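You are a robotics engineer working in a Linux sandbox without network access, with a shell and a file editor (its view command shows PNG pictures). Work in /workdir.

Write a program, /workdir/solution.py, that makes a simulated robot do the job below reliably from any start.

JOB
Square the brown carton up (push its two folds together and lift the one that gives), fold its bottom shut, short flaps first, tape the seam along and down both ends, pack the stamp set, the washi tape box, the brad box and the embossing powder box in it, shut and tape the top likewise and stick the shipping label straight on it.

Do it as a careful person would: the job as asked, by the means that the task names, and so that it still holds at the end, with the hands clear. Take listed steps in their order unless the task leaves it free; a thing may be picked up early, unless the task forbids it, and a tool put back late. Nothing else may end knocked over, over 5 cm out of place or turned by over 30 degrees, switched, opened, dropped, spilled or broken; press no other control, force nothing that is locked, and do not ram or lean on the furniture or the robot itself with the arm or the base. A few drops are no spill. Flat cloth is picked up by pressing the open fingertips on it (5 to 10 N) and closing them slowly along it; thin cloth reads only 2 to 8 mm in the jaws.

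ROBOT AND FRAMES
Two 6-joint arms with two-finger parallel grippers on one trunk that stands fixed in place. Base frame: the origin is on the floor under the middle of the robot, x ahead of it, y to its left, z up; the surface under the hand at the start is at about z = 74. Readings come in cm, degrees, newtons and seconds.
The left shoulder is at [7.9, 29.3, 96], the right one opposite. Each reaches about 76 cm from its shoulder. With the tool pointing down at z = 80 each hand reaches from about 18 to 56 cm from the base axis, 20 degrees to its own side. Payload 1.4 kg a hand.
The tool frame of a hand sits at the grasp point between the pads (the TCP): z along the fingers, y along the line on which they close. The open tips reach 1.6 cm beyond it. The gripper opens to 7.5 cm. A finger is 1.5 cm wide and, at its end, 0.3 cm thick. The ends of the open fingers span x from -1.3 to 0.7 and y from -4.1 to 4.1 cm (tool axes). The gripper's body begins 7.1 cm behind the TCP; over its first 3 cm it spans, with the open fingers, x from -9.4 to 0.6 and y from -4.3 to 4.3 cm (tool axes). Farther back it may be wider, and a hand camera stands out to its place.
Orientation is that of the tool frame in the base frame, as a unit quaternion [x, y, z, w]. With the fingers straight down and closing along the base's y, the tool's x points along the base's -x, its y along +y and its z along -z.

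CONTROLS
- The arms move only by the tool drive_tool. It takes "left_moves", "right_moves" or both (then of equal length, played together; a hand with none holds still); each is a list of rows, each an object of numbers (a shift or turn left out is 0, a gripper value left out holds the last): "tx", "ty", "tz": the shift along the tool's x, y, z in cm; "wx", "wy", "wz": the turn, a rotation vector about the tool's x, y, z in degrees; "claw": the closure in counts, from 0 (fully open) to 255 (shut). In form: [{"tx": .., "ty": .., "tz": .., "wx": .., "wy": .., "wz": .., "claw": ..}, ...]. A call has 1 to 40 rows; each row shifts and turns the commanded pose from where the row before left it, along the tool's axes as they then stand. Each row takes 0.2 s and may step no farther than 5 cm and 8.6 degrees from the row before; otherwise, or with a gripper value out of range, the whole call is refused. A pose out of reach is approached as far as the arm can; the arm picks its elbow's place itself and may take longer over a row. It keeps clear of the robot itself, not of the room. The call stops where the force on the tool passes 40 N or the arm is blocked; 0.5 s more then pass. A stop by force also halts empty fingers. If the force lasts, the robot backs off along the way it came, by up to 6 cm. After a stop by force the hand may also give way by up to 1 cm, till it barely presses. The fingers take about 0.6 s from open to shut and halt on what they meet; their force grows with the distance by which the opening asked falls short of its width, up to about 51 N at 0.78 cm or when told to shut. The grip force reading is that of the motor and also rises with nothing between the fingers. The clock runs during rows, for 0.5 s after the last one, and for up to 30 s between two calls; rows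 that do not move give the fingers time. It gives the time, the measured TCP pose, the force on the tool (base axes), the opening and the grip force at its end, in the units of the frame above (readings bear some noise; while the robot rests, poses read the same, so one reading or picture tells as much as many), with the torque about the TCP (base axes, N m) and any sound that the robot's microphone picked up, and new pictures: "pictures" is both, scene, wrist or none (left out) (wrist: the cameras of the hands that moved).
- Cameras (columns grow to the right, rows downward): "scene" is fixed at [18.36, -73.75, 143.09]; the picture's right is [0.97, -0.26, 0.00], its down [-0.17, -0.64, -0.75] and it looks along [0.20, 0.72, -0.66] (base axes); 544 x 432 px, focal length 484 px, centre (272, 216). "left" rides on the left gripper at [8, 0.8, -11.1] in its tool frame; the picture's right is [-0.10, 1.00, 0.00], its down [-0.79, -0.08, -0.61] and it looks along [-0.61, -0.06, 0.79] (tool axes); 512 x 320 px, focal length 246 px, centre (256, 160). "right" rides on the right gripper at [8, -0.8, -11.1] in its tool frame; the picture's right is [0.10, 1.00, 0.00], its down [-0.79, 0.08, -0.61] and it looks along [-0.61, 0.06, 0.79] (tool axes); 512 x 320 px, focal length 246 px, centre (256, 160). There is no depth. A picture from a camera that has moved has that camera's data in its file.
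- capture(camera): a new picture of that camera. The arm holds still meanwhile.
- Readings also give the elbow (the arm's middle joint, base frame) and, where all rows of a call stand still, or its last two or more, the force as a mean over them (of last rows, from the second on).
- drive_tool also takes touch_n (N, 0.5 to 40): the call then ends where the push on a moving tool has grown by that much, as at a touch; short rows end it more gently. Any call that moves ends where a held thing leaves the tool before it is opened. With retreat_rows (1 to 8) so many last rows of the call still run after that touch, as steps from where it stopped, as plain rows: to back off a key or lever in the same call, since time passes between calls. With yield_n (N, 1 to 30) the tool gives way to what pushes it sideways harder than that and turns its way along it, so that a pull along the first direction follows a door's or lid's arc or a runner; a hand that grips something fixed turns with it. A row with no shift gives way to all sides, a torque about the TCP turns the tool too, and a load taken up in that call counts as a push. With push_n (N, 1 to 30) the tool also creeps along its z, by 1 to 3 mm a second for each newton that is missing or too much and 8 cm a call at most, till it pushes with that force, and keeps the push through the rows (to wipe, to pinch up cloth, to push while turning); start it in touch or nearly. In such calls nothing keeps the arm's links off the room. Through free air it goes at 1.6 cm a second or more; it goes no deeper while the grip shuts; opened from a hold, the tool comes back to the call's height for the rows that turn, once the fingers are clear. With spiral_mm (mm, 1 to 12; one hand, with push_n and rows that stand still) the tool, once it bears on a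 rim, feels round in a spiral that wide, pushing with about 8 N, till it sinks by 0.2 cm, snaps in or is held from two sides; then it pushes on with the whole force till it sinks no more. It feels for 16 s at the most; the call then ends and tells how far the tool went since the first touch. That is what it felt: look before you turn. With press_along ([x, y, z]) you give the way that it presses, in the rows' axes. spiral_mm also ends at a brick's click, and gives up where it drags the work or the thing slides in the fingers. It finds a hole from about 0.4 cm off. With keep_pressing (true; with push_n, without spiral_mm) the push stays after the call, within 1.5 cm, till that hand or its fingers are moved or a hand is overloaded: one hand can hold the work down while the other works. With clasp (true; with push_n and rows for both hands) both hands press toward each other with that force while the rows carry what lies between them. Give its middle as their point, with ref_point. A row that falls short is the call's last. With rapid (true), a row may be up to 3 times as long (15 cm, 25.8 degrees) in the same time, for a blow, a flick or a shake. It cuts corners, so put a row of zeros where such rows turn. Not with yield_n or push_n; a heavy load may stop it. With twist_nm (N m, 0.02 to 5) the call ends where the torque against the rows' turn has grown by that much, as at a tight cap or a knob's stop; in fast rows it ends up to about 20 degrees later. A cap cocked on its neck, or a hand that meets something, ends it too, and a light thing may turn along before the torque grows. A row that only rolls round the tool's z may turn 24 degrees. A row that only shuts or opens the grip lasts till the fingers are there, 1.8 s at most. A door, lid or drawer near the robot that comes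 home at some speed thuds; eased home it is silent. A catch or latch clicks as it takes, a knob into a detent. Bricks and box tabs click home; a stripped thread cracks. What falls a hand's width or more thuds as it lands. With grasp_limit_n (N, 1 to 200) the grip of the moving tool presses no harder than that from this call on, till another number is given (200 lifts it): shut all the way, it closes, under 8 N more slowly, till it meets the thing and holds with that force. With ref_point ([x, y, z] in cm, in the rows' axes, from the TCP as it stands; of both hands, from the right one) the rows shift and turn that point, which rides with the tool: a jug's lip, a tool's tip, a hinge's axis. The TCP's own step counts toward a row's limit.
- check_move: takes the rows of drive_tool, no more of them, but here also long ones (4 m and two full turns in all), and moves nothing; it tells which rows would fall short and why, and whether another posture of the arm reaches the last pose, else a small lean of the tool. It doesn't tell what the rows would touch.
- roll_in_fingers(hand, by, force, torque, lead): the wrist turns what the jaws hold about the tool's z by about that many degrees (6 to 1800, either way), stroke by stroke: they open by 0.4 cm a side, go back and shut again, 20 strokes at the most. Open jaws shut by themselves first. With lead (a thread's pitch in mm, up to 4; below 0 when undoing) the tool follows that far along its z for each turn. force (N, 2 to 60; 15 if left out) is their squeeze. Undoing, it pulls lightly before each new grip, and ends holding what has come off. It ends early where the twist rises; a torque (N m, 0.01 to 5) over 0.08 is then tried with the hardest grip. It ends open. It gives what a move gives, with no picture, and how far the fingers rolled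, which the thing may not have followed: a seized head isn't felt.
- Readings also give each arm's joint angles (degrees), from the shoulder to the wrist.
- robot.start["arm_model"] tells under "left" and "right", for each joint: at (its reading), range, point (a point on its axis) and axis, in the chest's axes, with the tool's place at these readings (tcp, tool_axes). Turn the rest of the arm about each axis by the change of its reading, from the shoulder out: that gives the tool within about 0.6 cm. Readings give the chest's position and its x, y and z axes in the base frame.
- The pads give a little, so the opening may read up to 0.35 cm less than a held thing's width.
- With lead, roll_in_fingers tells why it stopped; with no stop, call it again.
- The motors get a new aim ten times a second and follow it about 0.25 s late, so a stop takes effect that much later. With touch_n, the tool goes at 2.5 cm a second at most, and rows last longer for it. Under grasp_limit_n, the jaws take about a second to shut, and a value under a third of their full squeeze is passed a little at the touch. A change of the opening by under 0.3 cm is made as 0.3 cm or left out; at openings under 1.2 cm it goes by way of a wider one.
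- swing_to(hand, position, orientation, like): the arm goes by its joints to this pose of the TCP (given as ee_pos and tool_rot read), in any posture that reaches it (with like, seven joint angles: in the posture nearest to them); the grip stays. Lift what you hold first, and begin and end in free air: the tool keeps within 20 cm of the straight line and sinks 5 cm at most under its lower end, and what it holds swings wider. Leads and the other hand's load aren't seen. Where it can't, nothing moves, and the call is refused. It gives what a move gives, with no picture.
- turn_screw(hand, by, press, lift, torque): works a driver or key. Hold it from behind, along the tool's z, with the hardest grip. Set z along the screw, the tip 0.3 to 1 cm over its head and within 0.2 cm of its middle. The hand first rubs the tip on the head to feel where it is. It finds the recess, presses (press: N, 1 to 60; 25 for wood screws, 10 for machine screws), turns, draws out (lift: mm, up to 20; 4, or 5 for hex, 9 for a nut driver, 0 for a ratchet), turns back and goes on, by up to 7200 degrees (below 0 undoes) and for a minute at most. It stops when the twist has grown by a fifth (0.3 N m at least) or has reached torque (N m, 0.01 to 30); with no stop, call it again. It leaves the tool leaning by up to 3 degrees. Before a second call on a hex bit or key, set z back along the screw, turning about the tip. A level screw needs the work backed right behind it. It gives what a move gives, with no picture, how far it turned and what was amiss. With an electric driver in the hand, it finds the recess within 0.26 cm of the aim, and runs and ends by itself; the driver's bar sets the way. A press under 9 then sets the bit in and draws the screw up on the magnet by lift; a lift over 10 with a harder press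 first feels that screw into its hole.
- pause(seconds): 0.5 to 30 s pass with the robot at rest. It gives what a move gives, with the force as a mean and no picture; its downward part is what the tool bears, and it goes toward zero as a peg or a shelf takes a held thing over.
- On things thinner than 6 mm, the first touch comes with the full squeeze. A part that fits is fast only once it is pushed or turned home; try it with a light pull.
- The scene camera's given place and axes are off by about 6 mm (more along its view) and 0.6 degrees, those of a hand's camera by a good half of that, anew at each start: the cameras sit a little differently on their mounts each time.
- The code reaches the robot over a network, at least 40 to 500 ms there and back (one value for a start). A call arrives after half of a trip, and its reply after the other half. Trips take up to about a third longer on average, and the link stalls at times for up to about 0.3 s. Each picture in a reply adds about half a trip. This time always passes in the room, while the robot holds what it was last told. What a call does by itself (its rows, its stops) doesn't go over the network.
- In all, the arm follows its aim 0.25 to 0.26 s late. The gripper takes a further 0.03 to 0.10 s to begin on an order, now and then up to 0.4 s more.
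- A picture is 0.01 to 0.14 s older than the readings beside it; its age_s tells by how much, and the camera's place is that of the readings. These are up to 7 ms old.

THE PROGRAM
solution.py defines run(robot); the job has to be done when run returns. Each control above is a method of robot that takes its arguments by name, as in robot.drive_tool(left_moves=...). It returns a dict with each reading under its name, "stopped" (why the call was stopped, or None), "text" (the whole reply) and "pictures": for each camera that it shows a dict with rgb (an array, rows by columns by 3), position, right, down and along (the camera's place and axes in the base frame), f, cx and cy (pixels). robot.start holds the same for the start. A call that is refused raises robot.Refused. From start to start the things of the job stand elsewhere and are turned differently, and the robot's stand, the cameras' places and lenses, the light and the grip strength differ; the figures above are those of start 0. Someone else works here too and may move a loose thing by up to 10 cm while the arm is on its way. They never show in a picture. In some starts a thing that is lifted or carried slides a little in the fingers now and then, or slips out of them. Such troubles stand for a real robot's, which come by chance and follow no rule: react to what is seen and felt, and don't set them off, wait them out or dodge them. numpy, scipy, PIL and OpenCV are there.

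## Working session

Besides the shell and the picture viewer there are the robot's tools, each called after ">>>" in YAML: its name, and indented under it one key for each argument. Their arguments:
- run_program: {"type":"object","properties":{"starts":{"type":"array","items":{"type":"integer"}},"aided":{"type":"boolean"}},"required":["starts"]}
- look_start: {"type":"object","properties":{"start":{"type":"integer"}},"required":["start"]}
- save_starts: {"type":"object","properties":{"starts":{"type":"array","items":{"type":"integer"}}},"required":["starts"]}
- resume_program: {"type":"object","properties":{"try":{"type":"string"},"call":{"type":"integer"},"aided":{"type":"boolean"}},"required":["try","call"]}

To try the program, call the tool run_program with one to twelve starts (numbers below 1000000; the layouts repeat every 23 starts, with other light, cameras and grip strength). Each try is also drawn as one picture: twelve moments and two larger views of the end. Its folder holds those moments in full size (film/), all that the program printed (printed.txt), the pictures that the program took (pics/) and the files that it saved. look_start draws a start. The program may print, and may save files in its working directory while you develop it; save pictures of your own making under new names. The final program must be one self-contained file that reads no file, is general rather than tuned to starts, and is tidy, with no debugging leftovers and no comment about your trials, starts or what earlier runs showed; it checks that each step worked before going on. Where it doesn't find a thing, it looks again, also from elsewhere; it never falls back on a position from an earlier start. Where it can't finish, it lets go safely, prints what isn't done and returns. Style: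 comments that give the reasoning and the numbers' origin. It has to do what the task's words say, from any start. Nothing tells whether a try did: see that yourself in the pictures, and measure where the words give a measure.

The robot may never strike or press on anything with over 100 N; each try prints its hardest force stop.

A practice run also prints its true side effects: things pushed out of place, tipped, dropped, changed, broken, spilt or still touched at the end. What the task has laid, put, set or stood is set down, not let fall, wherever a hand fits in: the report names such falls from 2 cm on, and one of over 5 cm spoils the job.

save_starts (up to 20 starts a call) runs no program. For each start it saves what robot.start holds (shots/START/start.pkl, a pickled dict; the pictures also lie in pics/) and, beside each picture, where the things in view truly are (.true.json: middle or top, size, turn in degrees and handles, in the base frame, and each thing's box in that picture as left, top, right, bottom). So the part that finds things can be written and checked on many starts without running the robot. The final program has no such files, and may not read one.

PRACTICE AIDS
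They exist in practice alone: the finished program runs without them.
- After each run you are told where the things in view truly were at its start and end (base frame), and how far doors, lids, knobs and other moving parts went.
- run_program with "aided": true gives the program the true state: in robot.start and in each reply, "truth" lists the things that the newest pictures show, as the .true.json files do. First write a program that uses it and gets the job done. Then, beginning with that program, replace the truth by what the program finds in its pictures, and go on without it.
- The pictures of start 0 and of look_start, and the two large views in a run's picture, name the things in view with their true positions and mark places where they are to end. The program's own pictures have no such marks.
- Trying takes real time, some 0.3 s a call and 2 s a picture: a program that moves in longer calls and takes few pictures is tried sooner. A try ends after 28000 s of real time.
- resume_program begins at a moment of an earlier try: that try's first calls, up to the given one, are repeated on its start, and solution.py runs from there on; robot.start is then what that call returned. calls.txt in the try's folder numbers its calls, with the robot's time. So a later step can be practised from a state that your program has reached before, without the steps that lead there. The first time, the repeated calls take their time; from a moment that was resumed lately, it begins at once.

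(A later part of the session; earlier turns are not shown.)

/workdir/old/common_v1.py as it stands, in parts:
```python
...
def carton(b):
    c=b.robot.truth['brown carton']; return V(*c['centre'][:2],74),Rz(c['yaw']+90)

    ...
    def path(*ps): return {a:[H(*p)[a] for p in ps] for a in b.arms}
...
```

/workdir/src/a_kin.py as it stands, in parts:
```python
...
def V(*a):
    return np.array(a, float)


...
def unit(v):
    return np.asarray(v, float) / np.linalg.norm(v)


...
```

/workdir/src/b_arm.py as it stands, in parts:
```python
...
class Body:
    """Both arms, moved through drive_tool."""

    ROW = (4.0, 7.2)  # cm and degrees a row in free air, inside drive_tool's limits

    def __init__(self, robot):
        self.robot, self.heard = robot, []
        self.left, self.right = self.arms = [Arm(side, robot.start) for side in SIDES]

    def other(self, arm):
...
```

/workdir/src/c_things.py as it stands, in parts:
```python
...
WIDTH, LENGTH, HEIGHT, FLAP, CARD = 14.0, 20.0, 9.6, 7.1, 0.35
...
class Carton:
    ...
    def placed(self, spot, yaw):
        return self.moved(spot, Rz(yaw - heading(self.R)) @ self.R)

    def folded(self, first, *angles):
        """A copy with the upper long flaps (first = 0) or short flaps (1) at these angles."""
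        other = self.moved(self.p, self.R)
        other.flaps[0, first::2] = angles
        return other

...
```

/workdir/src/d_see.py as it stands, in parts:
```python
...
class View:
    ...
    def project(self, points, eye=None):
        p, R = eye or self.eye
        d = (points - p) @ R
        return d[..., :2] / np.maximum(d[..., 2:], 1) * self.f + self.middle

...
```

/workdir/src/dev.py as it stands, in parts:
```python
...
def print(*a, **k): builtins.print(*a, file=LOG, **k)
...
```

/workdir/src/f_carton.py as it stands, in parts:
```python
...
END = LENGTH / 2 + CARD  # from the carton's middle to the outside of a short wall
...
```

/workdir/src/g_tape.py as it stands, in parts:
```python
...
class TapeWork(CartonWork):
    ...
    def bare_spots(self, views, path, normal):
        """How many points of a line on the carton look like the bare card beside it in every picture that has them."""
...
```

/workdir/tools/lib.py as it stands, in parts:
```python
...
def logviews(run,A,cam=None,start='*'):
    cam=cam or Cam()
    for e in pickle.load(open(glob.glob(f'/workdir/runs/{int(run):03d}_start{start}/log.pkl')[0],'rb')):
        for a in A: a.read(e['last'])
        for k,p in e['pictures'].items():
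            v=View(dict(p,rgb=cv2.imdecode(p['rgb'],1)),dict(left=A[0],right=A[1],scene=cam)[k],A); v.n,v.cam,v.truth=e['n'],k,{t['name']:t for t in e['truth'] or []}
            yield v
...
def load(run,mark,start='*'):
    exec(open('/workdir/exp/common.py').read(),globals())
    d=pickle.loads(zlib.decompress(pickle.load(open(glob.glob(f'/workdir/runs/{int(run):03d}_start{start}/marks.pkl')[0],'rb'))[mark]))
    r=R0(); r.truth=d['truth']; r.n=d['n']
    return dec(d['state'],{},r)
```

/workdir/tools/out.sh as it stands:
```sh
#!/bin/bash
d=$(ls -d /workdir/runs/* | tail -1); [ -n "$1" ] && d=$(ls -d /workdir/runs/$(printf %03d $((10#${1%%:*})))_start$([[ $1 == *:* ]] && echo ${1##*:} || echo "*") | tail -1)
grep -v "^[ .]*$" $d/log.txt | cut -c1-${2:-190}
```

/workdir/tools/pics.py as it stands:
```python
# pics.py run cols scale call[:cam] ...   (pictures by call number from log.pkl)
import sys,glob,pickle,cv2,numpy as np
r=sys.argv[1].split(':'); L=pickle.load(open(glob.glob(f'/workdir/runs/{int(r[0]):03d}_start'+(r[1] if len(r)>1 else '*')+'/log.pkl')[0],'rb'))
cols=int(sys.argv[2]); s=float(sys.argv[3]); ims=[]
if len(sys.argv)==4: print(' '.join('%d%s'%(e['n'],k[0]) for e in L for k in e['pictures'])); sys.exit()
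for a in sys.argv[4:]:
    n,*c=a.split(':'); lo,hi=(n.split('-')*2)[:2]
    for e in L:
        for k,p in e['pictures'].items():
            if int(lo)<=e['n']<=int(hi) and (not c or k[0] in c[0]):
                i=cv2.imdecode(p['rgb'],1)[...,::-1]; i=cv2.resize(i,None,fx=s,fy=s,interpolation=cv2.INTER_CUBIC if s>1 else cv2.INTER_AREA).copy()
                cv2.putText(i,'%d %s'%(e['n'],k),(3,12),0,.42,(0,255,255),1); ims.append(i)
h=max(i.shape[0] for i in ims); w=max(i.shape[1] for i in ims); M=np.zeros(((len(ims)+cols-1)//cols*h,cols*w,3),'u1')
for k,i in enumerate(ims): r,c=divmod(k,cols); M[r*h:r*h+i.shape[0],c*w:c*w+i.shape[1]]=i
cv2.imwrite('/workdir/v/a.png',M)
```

View /workdir/runs/100_start5/film.png

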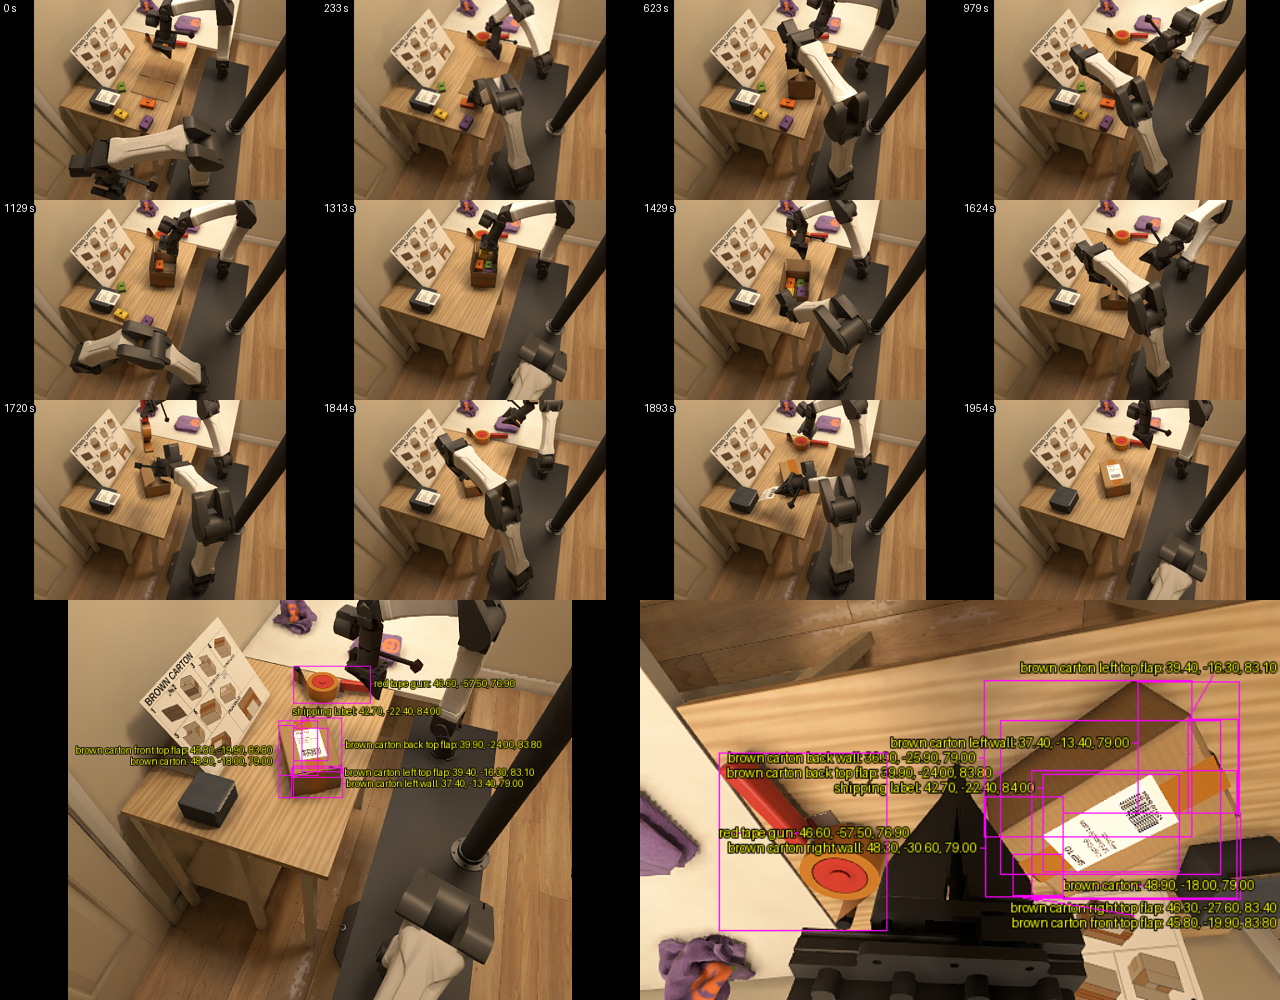

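```bash
cd /workdir && python tools/pics.py 100:13 3 1 328-339; python tools/pics.py 100:13 3 1 | tr ' ' '\n' | awk '$0+0>320 && $0+0<345' | xargs; sed -n '/^class Carton/,$p' src/c_things.py
```

```text
332l 334r 336l 338r 339s 344l
class Carton:
    """The carton's frame: x across, y along, z to the end in hand, from the middle of its four walls.

    Walls and flaps count +x, +y, -x, -y; flaps[0] are those at +z. Flap angles count inward from
    the wall's plane, and `shear` is the angle between the walls: 90 when it is square.
    """

    def __init__(self, p, R, shear=90.0):
        self.p, self.R, self.shear, self.flaps = p, R, shear, np.zeros((2, 4))

    def panels(self):
        """The walls, then the flaps, in the card's middle: each a corner and its two sides."""
        across = WIDTH / 2 * V(sin(self.shear), -cos(self.shear), 0)
        corners = [i * across + j * LENGTH / 2 * Y for i, j in ((1, -1), (1, 1), (-1, 1), (-1, -1), (1, -1))]
        walls, flaps = [], [[], []]
        for k, (a, b) in enumerate(zip(corners, corners[1:])):
            along = unit(b - a)
            out = np.cross(along, Z)
            walls.append([a + out * CARD / 2 - HEIGHT / 2 * Z, b - a, HEIGHT * Z])
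            slot = 0.35 * along
            for end, up in enumerate((Z, -Z)):
                c, s = cos(self.flaps[end, k]), sin(self.flaps[end, k])
                hinge = a + slot + (HEIGHT / 2 - 0.4 * (k % 2)) * up
                flaps[end].append([hinge + (c * out + s * up) * CARD / 2, b - a - 2 * slot, FLAP * (c * up - s * out)])
        panels = np.array(walls + flaps[0] + flaps[1]) @ self.R.T
        panels[:, 0] += self.p
        return panels

    def is_tube(self):
        """Opened, but with no flap folded in to keep it square."""
        return self.shear > 20 and self.flaps.max() < 20

    def corners(self):
        a, u, v = self.panels().transpose(1, 0, 2)
        return np.vstack([a, a + u, a + v, a + u + v])

    def moved(self, spot, R):
        """A copy with other axes that rests on the table at the spot."""
        other = Carton(V(*spot[:2], 0), R, self.shear)
        other.flaps = self.flaps.copy()
        other.p[2] = TABLE + CARD / 2 - other.corners()[:, 2].min()
        return other

    def placed(self, spot, yaw):
        return self.moved(spot, Rz(yaw - heading(self.R)) @ self.R)

    def folded(self, first, *angles):
        """A copy with the upper long flaps (first = 0) or short flaps (1) at these angles."""
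        other = self.moved(self.p, self.R)
        other.flaps[0, first::2] = angles
        return other

    def sheared(self, shear):
        """A copy that lies on the same wall, opened to another angle."""
        shift = WIDTH / 2 * (cos(self.shear) - cos(shear)) * self.R[:, 1]
        return Carton(O, self.R, shear).moved(self.p + shift, self.R)

    def balls(self):
        return np.insert(self.edges()[0][:, 0], 3, CARD / 2, axis=1)

    def boxes(self):
        return [Box(a + (u + v) / 2, frame(np.cross(u, v), u), (norm(u), norm(v), CARD)) for a, u, v in self.panels()]

    def edges(self):
        """The panels' edges cut into pieces of about 2 cm, and the panel that each belongs to."""
        pieces, owners = [], []
        for k, (a, u, v) in enumerate(self.panels()):
            shut = k >= 4 and self.flaps.flat[k - 4] > 89 and k % 2 == 0  # then the tape hides its edge
            for start, side in [(a, v)] if k < 4 else [(a, v), (a + u, v), (a, u), (a + v, u)][:4 - shut]:
                pieces += cut_up(start, side)
                owners += [k] * (len(pieces) - len(owners))
        return np.array(pieces), np.array(owners)

    def hides(self, eye, points, owners):
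        """Which of the points a panel other than their own hides from the eye."""
        hidden = np.zeros(len(points), bool)
        for k, (a, u, v) in enumerate(self.panels()):
            normal = unit(np.cross(u, v))
            share = ((a - points) @ normal) / ((eye - points) @ normal + 1e-9)
            hits = points + share[:, None] * (eye - points) - a - (u + v) / 2
            inside = (np.abs(hits @ unit(u)) < norm(u) / 2 - 0.25) & (np.abs(hits @ unit(v)) < norm(v) / 2 - 0.25)
            hidden |= inside & (share > 0.002) & (share < 1) & (owners != k)
        return hidden
```

View /workdir/v/a.png

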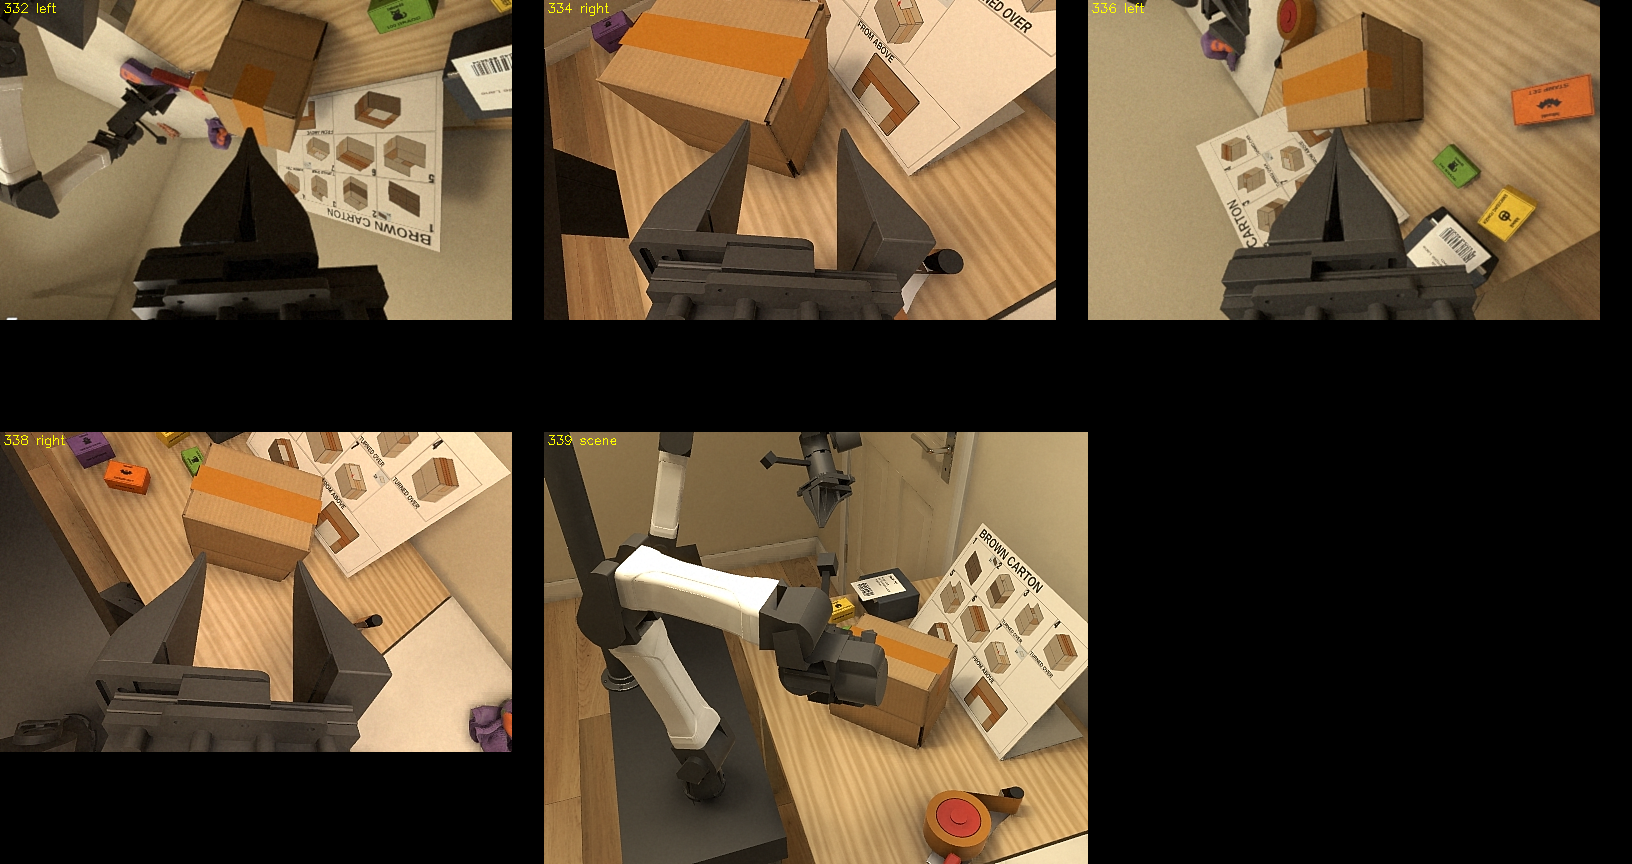

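```bash
cd /workdir && cat > /tmp/t2.py <<'E'
import sys; sys.path.insert(0,'/workdir/tools')
from lib import *
b=load(100,'shut1',13)
b.note=lambda *a: builtins.print(*map(fmt,a))
vs=[v for v in logviews(100,b.arms,b.scene,13) if 330<=v.n<=339]
b.carton=b.carton.folded(0,90,90).placed((46.4,-14.3),41.8)
c=b.carton
ends={arm: V(0, arm.sign * END, HEIGHT / 2) - np.outer((1, 2, 3, 4), Z) for arm in b.arms}
print(b.bare_spots(vs, V(0, 0, HEIGHT / 2 + CARD) + np.outer(np.arange(-9, 10), Y), Z))
for arm in b.arms: print(b.bare_spots(vs, ends[arm], arm.sign * Y))
v=vs[1]; im=cv2.resize(v.rgb[:200,200:320,::-1],None,fx=4,fy=4,interpolation=cv2.INTER_CUBIC)
pts=c.p + (ends[b.right][:, None] + np.outer((-4.2, -3.6, -1.2, -0.6, 0.6, 1.2, 3.6, 4.2), X)) @ c.R.T
im2=im.copy()
for p in v.project(pts).reshape(-1,2): cv2.circle(im2,(int((p[0]-200+.5)*4),int((p[1]+.5)*4)),2,(255,255,0),-1)
cv2.imwrite('/workdir/v/a.png',np.hstack([im,im2]))
print(unit(v.eye[0]-pts.mean((0,1)))@c.R)
E
python /tmp/t2.py; sed -n '/^class View/,/^def /p' src/d_see.py | head -120
```

```text
class View:
    """One picture, with the way from the calibration to its camera's pose."""

    def __init__(self, picture, owner, arms):
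        self.owner, self.rgb, self.f = owner, np.asarray(picture["rgb"]), picture["f"]
        self.middle, self.size = V(picture["cx"], picture["cy"]) - 0.5, V(*self.rgb.shape[1::-1])
        u, _, v = np.linalg.svd(np.column_stack([picture[k] for k in ("right", "down", "along")]))
        self.mount = V(*picture["position"]), u @ v
        self.arms = {arm: (arm.q.copy(), arm.width, arm.cargo) for arm in arms}
        if owner in self.arms:
            p, R = forward(owner.sign, owner.reading)
            self.mount = R.T @ (self.mount[0] - p), R.T @ self.mount[1]
        log = np.log(cv2.GaussianBlur(self.rgb.astype(np.float32), (0, 0), 0.7) + 4)
        chroma = np.clip(40 * (log[..., [0, 2]] - log[..., [1]]) + 128.5, 0, 255).astype(np.uint8)
        self.colours = colour_table()[chroma[..., 1], chroma[..., 0]]
        light = log.max(2)
        self.colours[light < np.where(self.colours == len(COLOURS), np.log(130), np.log(22))] = 0
        self._blobs, self._ridges = {}, {}
        self.update()

    def pose(self, error):
        """The camera's true pose for these errors; their last six are its own turn and shift."""
        p, R = self.mount[0] + error[-3:], turn(error[-6:-3]) @ self.mount[1]
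        if self.owner in self.arms:
            o, Q = self.owner.pose(self.arms[self.owner][0], error)
            return o + Q @ p, Q @ R
        return p, R

    def update(self):
        """Take over the present calibration, and mask the picture's rim and the robot."""
        self.eye = self.pose(self.owner.error)
        mask = np.ones(self.rgb.shape[:2], np.uint8)
        mask[2:-2, 2:-2] = 0
        for arm, (q, width, cargo) in self.arms.items():
            p, R = arm.pose(q)
            slack = 0.15 if arm is self.owner else 0.9
            for side, pair in itertools.product((1, -1), zip(FINGER, FINGER[1:])):
                self.cover(mask, p + V(*[(x, side * (width / 2 + y), z) for z, back, thick in pair
                                         for x in (0.7 + slack, back - slack) for y in (-slack, thick + slack)]) @ R.T)
            balls = arm.balls(q, width, cargo=NOTHING)
            balls = balls[(balls[:, 3] > 0) & (self.depth(balls[:, :3]) > balls[:, 3] + 3)]
            for ball, centre in zip(balls, self.project(balls[:, :3])):
                radius = (1.25 * ball[3] + slack) * self.f / self.depth(ball[:3])
                cv2.circle(mask, tuple(centre.astype(int).tolist()), int(radius), 1, -1)
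        if self.owner not in self.arms:
            for box in [Box((-4, 0, 84), np.eye(3), (40, 88, 4)), Box((7, -30, 98), np.eye(3), (11, 10, 26))]:
                self.cover(mask, box.corners())
        self.hidden = cv2.dilate(mask, np.ones((5, 5)))

    def cover(self, mask, points):
        if self.depth(points).min() > 1:
            cv2.fillConvexPoly(mask, cv2.convexHull(self.project(points).astype(np.int32)), 1)

    def depth(self, points):
        return (points - self.eye[0]) @ self.eye[1][:, 2]

    def project(self, points, eye=None):
        p, R = eye or self.eye
        d = (points - p) @ R
        return d[..., :2] / np.maximum(d[..., 2:], 1) * self.f + self.middle

    def on_plane(self, pixels, z):
        rays = np.insert((pixels - self.middle) / self.f, 2, 1, axis=-1) @ self.eye[1].T
        return self.eye[0] + rays * (z - self.eye[0][2]) / np.minimum(rays[..., 2:], -0.05)

    def index(self, pixels):
        u, v = np.moveaxis(np.clip(pixels + 0.5, 0, self.size - 1).astype(int), -1, 0)
        return v, u

    def sees(self, pixels):
        return self.hidden[self.index(pixels)] == 0

    def shows(self, colour, points):
        """Which of the points are in view and of that colour."""
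        pixels = self.project(points)
        return self.sees(pixels) & (self.colours[self.index(pixels)] == list(COLOURS).index(colour) + 1)

    def blobs(self, colour):
        """The convex outlines of the patches of a colour."""
        if colour not in self._blobs:
            mask = (self.colours == list(COLOURS).index(colour) + 1).astype(np.uint8)
            for operation in (cv2.MORPH_CLOSE, cv2.MORPH_OPEN):
                mask = cv2.morphologyEx(mask, operation, np.ones((3, 3)))
            contours = cv2.findContours(mask, cv2.RETR_EXTERNAL, cv2.CHAIN_APPROX_SIMPLE)[0]
            hulls = [(cv2.convexHull(c)[:, 0].astype(float), cv2.contourArea(c)) for c in contours]
            self._blobs[colour] = [hull for hull, filled in hulls if filled > max(25, 0.5 * area(hull))]
        return self._blobs[colour]

    def sight(self, colour, points, within):
        """The patch that best matches these points of a thing, no more than so many cm off."""
        if self.depth(points).min() < 4:
            return None
        pixels = self.project(points)
        expected, reach = area(pixels), within * self.f / self.depth(points).mean()
        found = []
        for blob in self.blobs(colour):
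            tips = blob[np.argmax(blob @ SPOKES.T, axis=0)]
            valid, ratio = self.sees(tips), area(blob) / expected
            off = ((tips - pixels[np.argmax(pixels @ SPOKES.T, axis=0)]) * SPOKES).sum(1)[valid]
            if valid.sum() >= 8 and (0.55 if valid.all() else 0.25) < ratio < 1.7 and np.abs(off).max() < reach:
                found.append((np.abs(off).mean(), (tips * SPOKES).sum(1), valid))
        return Sight(self, colour, *min(found, key=lambda f: f[0])[1:]) if found else None

    def ridges(self, blur):
        """For each bearing, how near a sharp straight edge is: 1 on it, 0 from `blur` pixels off."""
        if blur in self._ridges:
            return self._ridges[blur]
        maps = []
        for ridge in find_ridges(self.rgb) if blur == 1 else self.ridges(1):
            for k in range(blur - 1):
                wider = cv2.dilate(ridge, cv2.getStructuringElement((cv2.MORPH_CROSS, cv2.MORPH_RECT)[k % 2], (3, 3)))
                ridge = cv2.max(ridge, cv2.subtract(wider, 255 // blur))
            maps.append(ridge)
        return self._ridges.setdefault(blur, np.array(maps))

    def along(self, maps, pieces):
        """How well each piece lies on an edge, from -0.2 to 0.8; 0 where it is not in view."""
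        a, b = np.moveaxis(self.project(pieces), -2, 0)
        d = b - a
        bearing = np.round(np.arctan2(d[..., 1], d[..., 0]) * BEARINGS / np.pi).astype(int) % BEARINGSTraceback (most recent call last):
  File "/tmp/t2.py", line 9, in <module>
    print(b.bare_spots(vs, V(0, 0, HEIGHT / 2 + CARD) + np.outer(np.arange(-9, 10), Y), Z))
          ~~~~~~~~~~~~^^^^^^^^^^^^^^^^^^^^^^^^^^^^^^^^^^^^^^^^^^^^^^^^^^^^^^^^^^^^^^^^^^^^
  File "sol", line 2101, in bare_spots
  File "/tmp/t2.py", line 4, in <lambda>
    b.note=lambda *a: builtins.print(*map(fmt,a))
                                          ^^^
NameError: name 'fmt' is not defined
```

View /workdir/v/a.png

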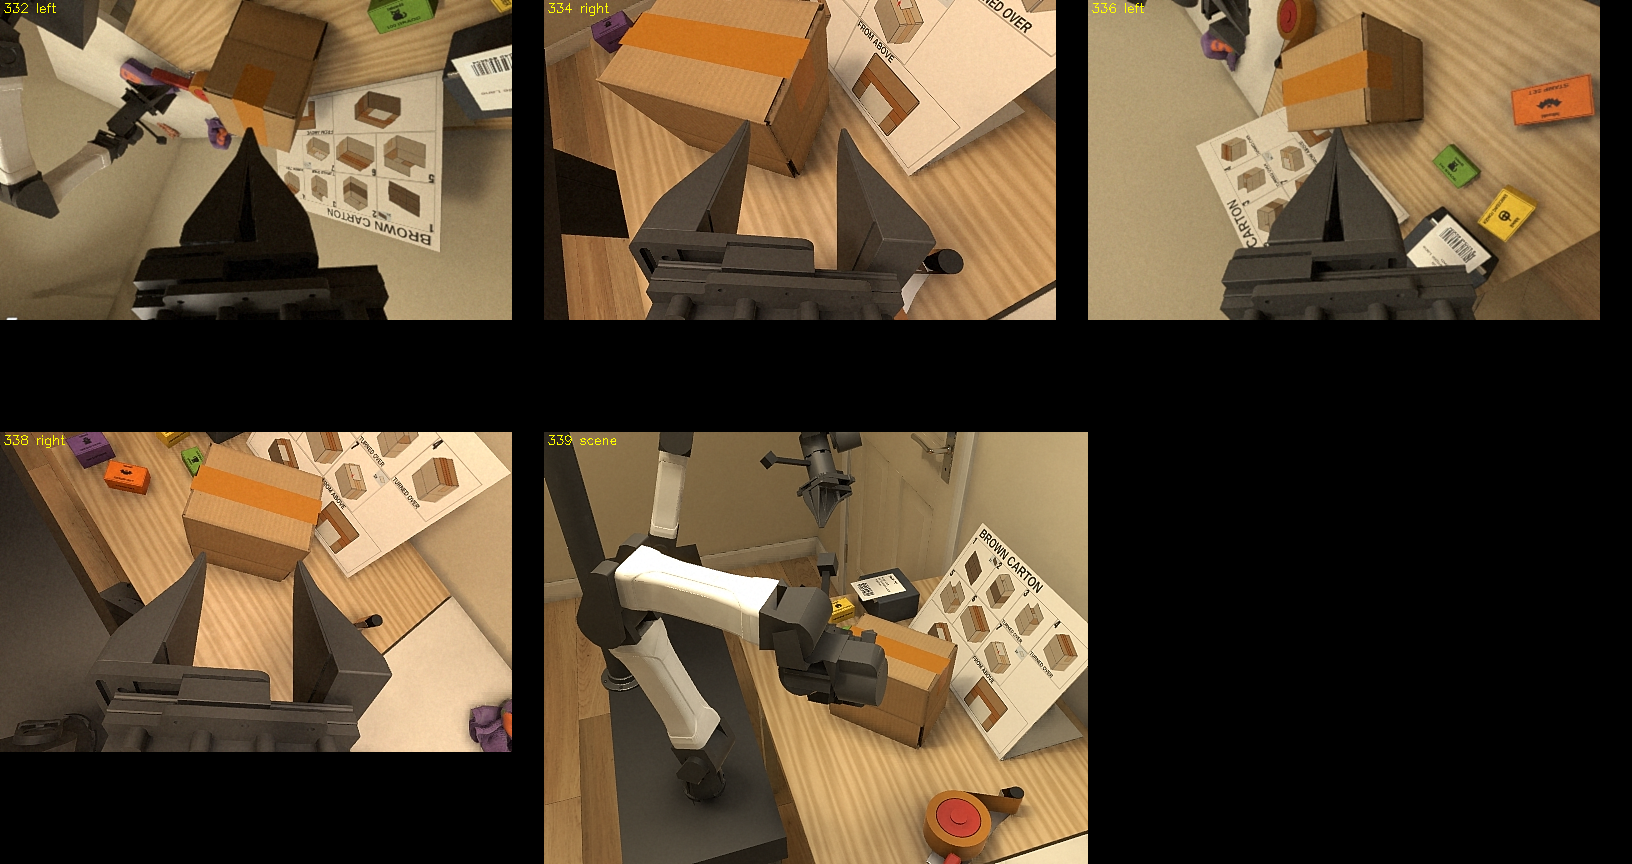

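```bash
cd /workdir && echo "exec(open('/workdir/exp/common.py').read())" >> tools/lib.py && python /tmp/t2.py
```

```text
bare [0.0 0.0 1.0] [-10 -10 -10 -10 -10 -10 -10 -10 -10 -10 -10 -10 -10 -10 -10 -10   5   6   5] [  8   9   9   8   9   9   9  10  10   9   9   9   9   9 -10 -10 -10 -10 -10] [9 8 8 8 8 8 8 8 8 8 9 7 8 8 8 7 8 7 7] [7 8 8 7 8 7 8 8 8 8 7 8 8 8 7 8 8 8 8] [  8   8   9 -10 -10 -10 -10 -10 -10 -10 -10 -10 -10 -10 -10 -10 -10 -10 -10]
0
bare [0.0 1.0 0.0] [14 12  9 10] [5 7 4 4]
0
bare [-0.0 -1.0 -0.0] [2 2 2 1]
2
[-0.54 -0.32  0.78]
```

View /workdir/v/a.png

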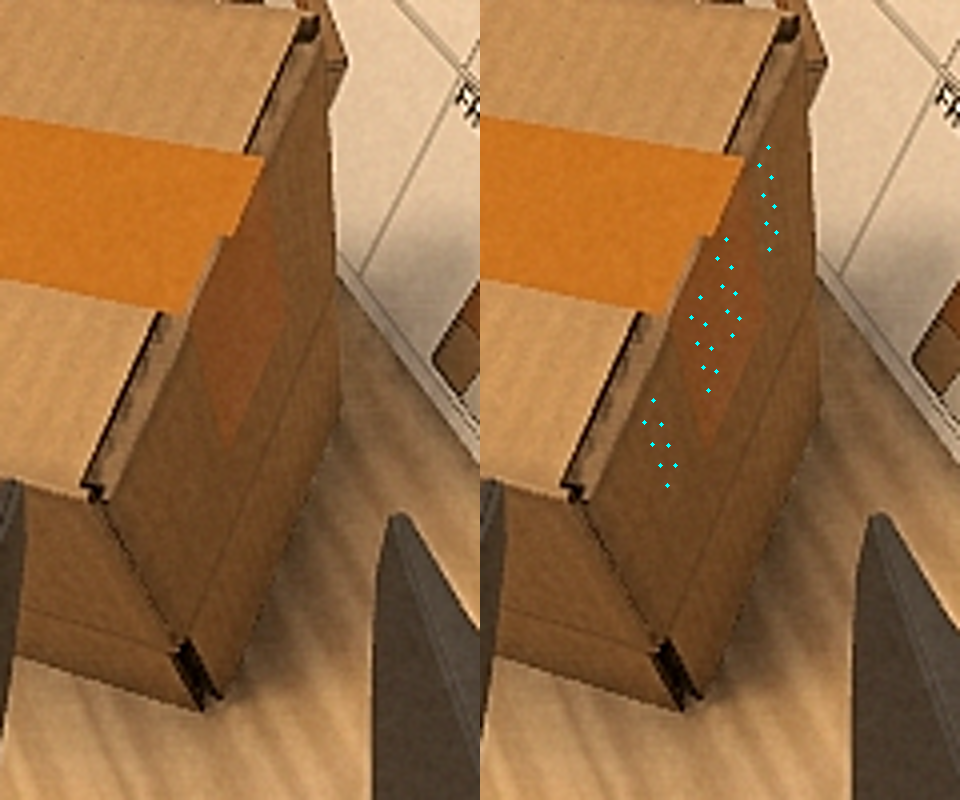

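```bash
cd /workdir && tools/out.sh 100:15 170 | grep -v "rip'\]$\|carried\|clamp" | tail -n +5 | cut -c1-170 | awk '/MARK|Trying|>>|recover|pull|relay|bring|slot|slid|gun/' ; echo ======; tools/out.sh 100:2 170 | awk '/MARK|Trying|>>|recover|pull|relay|bring|slot|slid|gun|drag/' | grep -v "rip'\]$"
```

```text
   real 17 s cpu 1 MARK staged 68 t 129.8
   >>#81 ['stopped in row 3 (left hand): the force on the tool passed its limit at 40 N (the readings are from after the stop); the commanded pose is now the measured one
Trying again: stopped in row 3 (left hand): the force on the tool passed its limit at 40 N (the readings are from after the stop); the commanded pose is now the measured 
   real 152 s cpu 50 MARK square 116 t 241.8
   real 52 s cpu 16 MARK up 133 t 294.8
#133 bring -55.0 C(40.0,-14.0,15.0 s90) 3.5 
   real 273 s cpu 69 MARK shut1 262 t 545.2
#262 bring -1.8 C(44.0,-18.0,35.0 s90) 2.6 
#300 gun 0.75 2.3 3 lateral error -0.02
   >>#328 ['heard: snap']
Trying again: there is a gap in the tape
#370 gun -0.12 1.8 3 lateral error -0.27
   >>#398 ['heard: snap']
   real 302 s cpu 48 MARK taped1 414 t 891.6
   real 0 s cpu 0 MARK flip 414 t 891.6
#414 bring -75.2 C(40.0,-14.0,-5.0 s90) 2.4 
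   real 101 s cpu 34 MARK over 469 t 1002.5
   real 23 s cpu 10 MARK spread 483 t 1028.0
#486 relay stamp [43.3 15.4 -70.7] 89 8 (left ((0 0 0) 4.0) ([38.0 16.0 0.0] 0)) 4.0 
#531 slot stamp [-0.1 -0.2 0.5] 
   real 50 s cpu 7 MARK stamp 534 t 1107.9
#537 relay washi [35.7 25.0 -0.5] 136 8 (left ((0 0 0) 4.0) ([35.5 11.0 0.0] 0)) 4.0 
#580 slot washi [-0.1 -0.0 0.2] 
   real 49 s cpu 8 MARK washi 583 t 1179.4
#586 relay brad  [66.5 6.7 59.0] 0 0 None -inf 
#586 pull brad  [66.5 6.7 59.0] ([-5.2 -3.0 0.0] left (40 0 -90)) 2.5 
#597 relay brad  [62.1 4.1 -118.8] 0 0 None -inf 
#597 pull brad  [62.1 4.1 -118.8] ([-8.7 5.0 0.0] left (40 0 -90)) 2.9 
#606 relay brad  [53.8 8.8 60.7] 75 4 (left ((-30 0 208) 2.9) ([38.0 16.0 0.0] 0)) 3.9 
#626 relay brad  [38.6 16.1 0.2] 75 8 (left ((0 0 0) 4.0) ([38.0 16.0 0.0] 0)) 4.0 
#661 slot brad  [-0.1 -0.0 0.6] 
   real 82 s cpu 14 MARK brad  664 t 1303.0
#667 relay embos [45.9 27.3 -21.2] 127 8 (left ((0 0 0) 4.0) ([35.5 11.0 0.0] 0)) 4.0 
Trying again: missed the embossing powder box
#688 relay embos [38.9 22.2 -25.8] 143 8 (left ((0 0 0) 4.0) ([35.5 11.0 0.0] 0)) 4.0 
#730 slot embos [-0.2 -0.1 -0.2] 
   real 75 s cpu 17 MARK embos 733 t 1409.6
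#741 slid [-0.0 0.2 -0.1] 
#751 slid [0.0 0.2 -0.1] 
   real 22 s cpu 6 MARK closed 752 t 1442.2
#757 bring -34.2 C(40.0,-14.0,15.0 s90) 3.5 
   real 187 s cpu 61 MARK shut2 876 t 1678.1
#876 bring -1.6 C(44.0,-22.0,35.0 s90) 3.4 
   >>#917 ['stopped in row 7 (right hand): the arm was blocked; the commanded pose is now the measured one']
Trying again: stopped in row 7 (right hand): the arm was blocked; the commanded pose is now the measured one
   >>#947 ['right hand out of reach, approached as far as the arm can: row 3 (row 3: joint 6 at its end (1 is at the shoulder); short by 1.0 cm and 4.0 degrees)']
   >>#948 ['right hand out of reach, approached as far as the arm can: row 1 (row 1: joint 6 at its end (1 is at the shoulder); short by 3.0 cm and 5.0 degrees)']
   >>#949 ["right hand out of reach, approached as far as the arm can: row 8 (row 8: the arm can't take that pose from this posture; short by 2.6 cm and 5.0 degrees)", 's
Trying again: stopped in row 9 (right hand): the force on the tool passed its limit at 40 N (the readings are from after the stop); the commanded pose is now the measured
   >>#954 ['right hand out of reach, approached as far as the arm can: row 2 (row 2: joint 6 at its end (1 is at the shoulder); short by 1.1 cm and 1.0 degrees)']
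   >>#958 ['right hand out of reach, approached as far as the arm can: row 18 (row 18: joint 4 at its end (1 is at the shoulder); short by 0.9 cm and 5.0 degrees)']
   >>#959 ['left hand out of reach, approached as far as the arm can: row 5 (row 5: joint 4 at its end (1 is at the shoulder); short by 2.3 cm and 1.0 degrees)']
   >>#961 ['right hand out of reach, approached as far as the arm can: row 1 (row 1: joint 4 at its end (1 is at the shoulder); short by 1.5 cm and 6.0 degrees)']
   >>#964 ['right hand out of reach, approached as far as the arm can: row 13 (row 13: joint 4 at its end (1 is at the shoulder); short by 0.4 cm and 3.0 degrees)']
   >>#967 ['right hand out of reach, approached as far as the arm can: row 1 (row 1: joint 4 at its end (1 is at the shoulder); short by 1.8 cm and 7.0 degrees)']
Trying again: the tape gun is not where it was
    self.recover()
  File "solution.py", line 2620, in recover
======
   real 118 s cpu 29 MARK seen 58 t 118.4
   real 20 s cpu 1 MARK staged 72 t 161.9
#85 drag [-0.4 0.0 0.0] [-0.6 -0.0 -0.5] 
#86 drag [-0.2 0.1 -0.1] [-0.3 -0.1 -0.5] 
#87 drag [-0.1 0.1 -0.0] [0.0 -0.1 -0.6] 
   real 132 s cpu 37 MARK square 119 t 258.8
#119 bring -4.4 C(38.0,-30.0,-5.0 s92) 1.4 
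   real 117 s cpu 35 MARK up 152 t 358.5
#152 bring -38.1 C(38.0,-14.0,15.0 s86) 3.1 
   real 282 s cpu 70 MARK shut1 276 t 635.1
#276 bring -3.1 C(42.0,-20.0,35.0 s90) 2.1 
#309 gun -0.38 1.8 3 lateral error -0.07
   >>#338 ['heard: snap']
   real 173 s cpu 29 MARK taped1 355 t 835.8
   real 0 s cpu 0 MARK flip 355 t 835.8
#355 bring -50.4 C(38.0,-16.0,5.0 s90) 3.4 
   real 94 s cpu 31 MARK over 405 t 950.9
#405 bring 0.1 C(32.0,-24.0,15.0 s90) 2.0 
   real 76 s cpu 28 MARK spread 437 t 1024.1
#458 slot stamp [-0.3 -0.0 0.2] 
   real 32 s cpu 4 MARK stamp 461 t 1072.5
Trying again: cannot find the washi tape box
#487 relay washi [23.1 16.7 -4.5] 163 8 (left ((15 0 0) 4.0) ([23.5 16.0 -90.0] 0)) 2.5 
#523 slot washi [-0.1 0.1 0.2] 
   real 84 s cpu 15 MARK washi 526 t 1206.1
#550 slot brad  [-0.1 -0.1 0.6] 
   real 31 s cpu 4 MARK brad  553 t 1253.1
#575 slot embos [-0.2 -0.0 0.2] 
   real 29 s cpu 4 MARK embos 578 t 1295.7
#585 slid [-0.3 -0.2 0.1] 
#593 slid [-0.2 -0.4 0.1] 
   real 23 s cpu 6 MARK closed 594 t 1327.1
   real 198 s cpu 48 MARK shut2 710 t 1547.9
#710 bring -10.4 C(44.0,-24.0,28.0 s90) 2.0 
#743 gun -1.9 0.91 2 lateral error -0.49
   >>#773 ['heard: snap']
   real 115 s cpu 30 MARK taped2 789 t 1738.5
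   real 11 s cpu 1 MARK restored 808 t 1770.2
   real 41 s cpu 3 MARK labelled 847 t 1857.0
```

```bash
cd /workdir && tools/out.sh 100:15 260 | sed -n '2,8p'; tools/out.sh 100:15 330 | awk '/MARK shut2/{f=1} f' | head -40; sed -n '76,82p;895,950p' runs/100_start15/calls.txt | xargs | sed 's/drive_tool/d/g; s/capture/c/g'; python tools/pics.py 100:15 3 1 | tr ' ' '\n' | awk '$0+0>890' | xargs
```

```text
   real 105 s cpu 26 MARK seen 53 t 91.3
#56 stage [51.6 -37.5 9.5] [52.6 -44.9 34.5] 3.0 
#62 seize tape  2.2 [-0.1 -0.1 -0.0] 
   real 17 s cpu 1 MARK staged 68 t 129.8
#73 watch C(46.9,-8.1,0.1 s2) 0.38 [0.0 0.0 0.0 0.0] true(47.5,-7.8,74.6,-0.0) s2 b:0/-0/0/0 t:0/-0/0/0
   >>#81 ['stopped in row 3 (left hand): the force on the tool passed its limit at 40 N (the readings are from after the stop); the commanded pose is now the measured one']
Trying again: stopped in row 3 (left hand): the force on the tool passed its limit at 40 N (the readings are from after the stop); the commanded pose is now the measured one
   real 187 s cpu 61 MARK shut2 876 t 1678.1
#876 bring -1.6 C(44.0,-22.0,35.0 s90) 3.4 
#885 clamp 20.9 ((38 15) (30 30)) [-0.1 0.3 -0.1] [-0.2 0.0 -0.4] 
#886 carried true(44.4,-21.5,79.7,33.4) s88 b:90/90/90/90 t:95/88/53/53
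#887 carried true(44.2,-21.4,79.0,33.0) s88 b:90/90/90/90 t:95/88/53/53
#894 watch C(43.8,-21.7,33.2 s90) 0.31 [54.0 96.0 54.0 87.0] true(44.3,-21.5,79.0,33.1) s88 b:90/90/90/90 t:95/88/53/53
#915 seize tape  2.2 [0.1 0.1 -0.0] 
   >>#917 ['stopped in row 7 (right hand): the arm was blocked; the commanded pose is now the measured one']
Trying again: stopped in row 7 (right hand): the arm was blocked; the commanded pose is now the measured one
#930 watch C(43.6,-21.6,33.3 s90) 0.38 [54.0 96.0 54.0 87.0] true(44.2,-21.3,79.0,32.6) s88 b:90/90/90/90 t:95/88/53/53
#930 followed tape  [54.7 -44.2 29.0] 
#946 seize tape  2.2 [0.6 0.3 1.2] 
   >>#947 ['right hand out of reach, approached as far as the arm can: row 3 (row 3: joint 6 at its end (1 is at the shoulder); short by 1.0 cm and 4.0 degrees)']
   >>#948 ['right hand out of reach, approached as far as the arm can: row 1 (row 1: joint 6 at its end (1 is at the shoulder); short by 3.0 cm and 5.0 degrees)']
   >>#949 ["right hand out of reach, approached as far as the arm can: row 8 (row 8: the arm can't take that pose from this posture; short by 2.6 cm and 5.0 degrees)", 'stopped in row 9 (right hand): the force on the tool passed its limit at 40 N (the readings are from after the stop); the commanded pose is now the measured one'
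Trying again: stopped in row 9 (right hand): the force on the tool passed its limit at 40 N (the readings are from after the stop); the commanded pose is now the measured one
   >>#954 ['right hand out of reach, approached as far as the arm can: row 2 (row 2: joint 6 at its end (1 is at the shoulder); short by 1.1 cm and 1.0 degrees)']
   >>#958 ['right hand out of reach, approached as far as the arm can: row 18 (row 18: joint 4 at its end (1 is at the shoulder); short by 0.9 cm and 5.0 degrees)']
   >>#959 ['left hand out of reach, approached as far as the arm can: row 5 (row 5: joint 4 at its end (1 is at the shoulder); short by 2.3 cm and 1.0 degrees)']
   >>#961 ['right hand out of reach, approached as far as the arm can: row 1 (row 1: joint 4 at its end (1 is at the shoulder); short by 1.5 cm and 6.0 degrees)']
#963 watch C(43.5,-22.1,32.7 s90) 0.43 [54.0 96.0 54.0 87.0] true(44.2,-21.3,79.0,32.6) s88 b:90/90/90/90 t:95/88/53/53
#963 followed tape  [51.3 -48.3 32.6] 
   >>#964 ['right hand out of reach, approached as far as the arm can: row 13 (row 13: joint 4 at its end (1 is at the shoulder); short by 0.4 cm and 3.0 degrees)']
   >>#967 ['right hand out of reach, approached as far as the arm can: row 1 (row 1: joint 4 at its end (1 is at the shoulder); short by 1.8 cm and 7.0 degrees)']
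Trying again: the tape gun is not where it was
ll last):
  File "solution.py", line 2596, in run
    main(b)
    ~~~~^^^
  File "solution.py", line 2648, in main
    steps(b)
    ~~~~~^^^
  File "solution.py", line 2644, in steps
    t=time.time(); c=time.process_time(); b.retry(step,TIMES); b.done+=1; print('   real %.0f s cpu %.0f'%(time.time()-t,time.process_time()-c),end=' '); b.robot.mark(name,b)
                                          ~~~~~~~^^^^^^^^^^^^
  File "solution.py", line 2501, in retry
    self.recover()
    ~~~~~~~~~~~~^^
  File "solution.py", line 2620, in recover
    if s.fails>FAILS: raise RuntimeError('too many failures')
76 144.6 s c 77 144.7 s c 78 149.1 s d 79 149.8 s d 80 150.6 s d 81 152.0 s d 82 152.8 s d 895 1726.9 s d 896 1727.0 s c 897 1727.1 s c 898 1734.5 s d 899 1734.5 s c 900 1742.1 s d 901 1745.7 s d 902 1745.8 s c 903 1749.3 s d 904 1753.7 s d 905 1753.8 s c 906 1762.5 s d 907 1763.3 s d 908 1763.4 s c 909 1765.1 s d 910 1765.9 s d 911 1766.6 s d 912 1768.0 s d 913 1768.8 s d 914 1769.6 s d 915 1771.1 s d 916 1774.7 s d 917 1777.3 s d 918 1778.1 s d 919 1779.0 s d 920 1780.7 s d 921 1783.1 s d 922 1786.2 s d 923 1787.3 s d 924 1788.5 s d 925 1793.4 s d 926 1799.5 s d 927 1799.5 s c 928 1801.7 s d 929 1801.8 s c 930 1802.0 s c 931 1808.2 s d 932 1808.2 s c 933 1808.4 s c 934 1813.5 s d 935 1813.6 s c 936 1819.5 s d 937 1819.5 s c 938 1821.0 s d 939 1821.8 s d 940 1822.6 s d 941 1823.3 s d 942 1824.7 s d 943 1825.5 s d 944 1826.3 s d 945 1827.1 s d 946 1828.1 s d 947 1829.3 s d 948 1830.1 s d 949 1832.5 s d 950 1833.3 s d
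891l 893r 894s 896r 897s 899l 902l 905r 908r 927l 929r 930s 932r 933s 935r 937r 960l 962r 963s 965r 966s 968r
```

```bash
cd /workdir && python tools/pics.py 100:15 4 0.75 896-908 927-937
```

```text
(no output)
```

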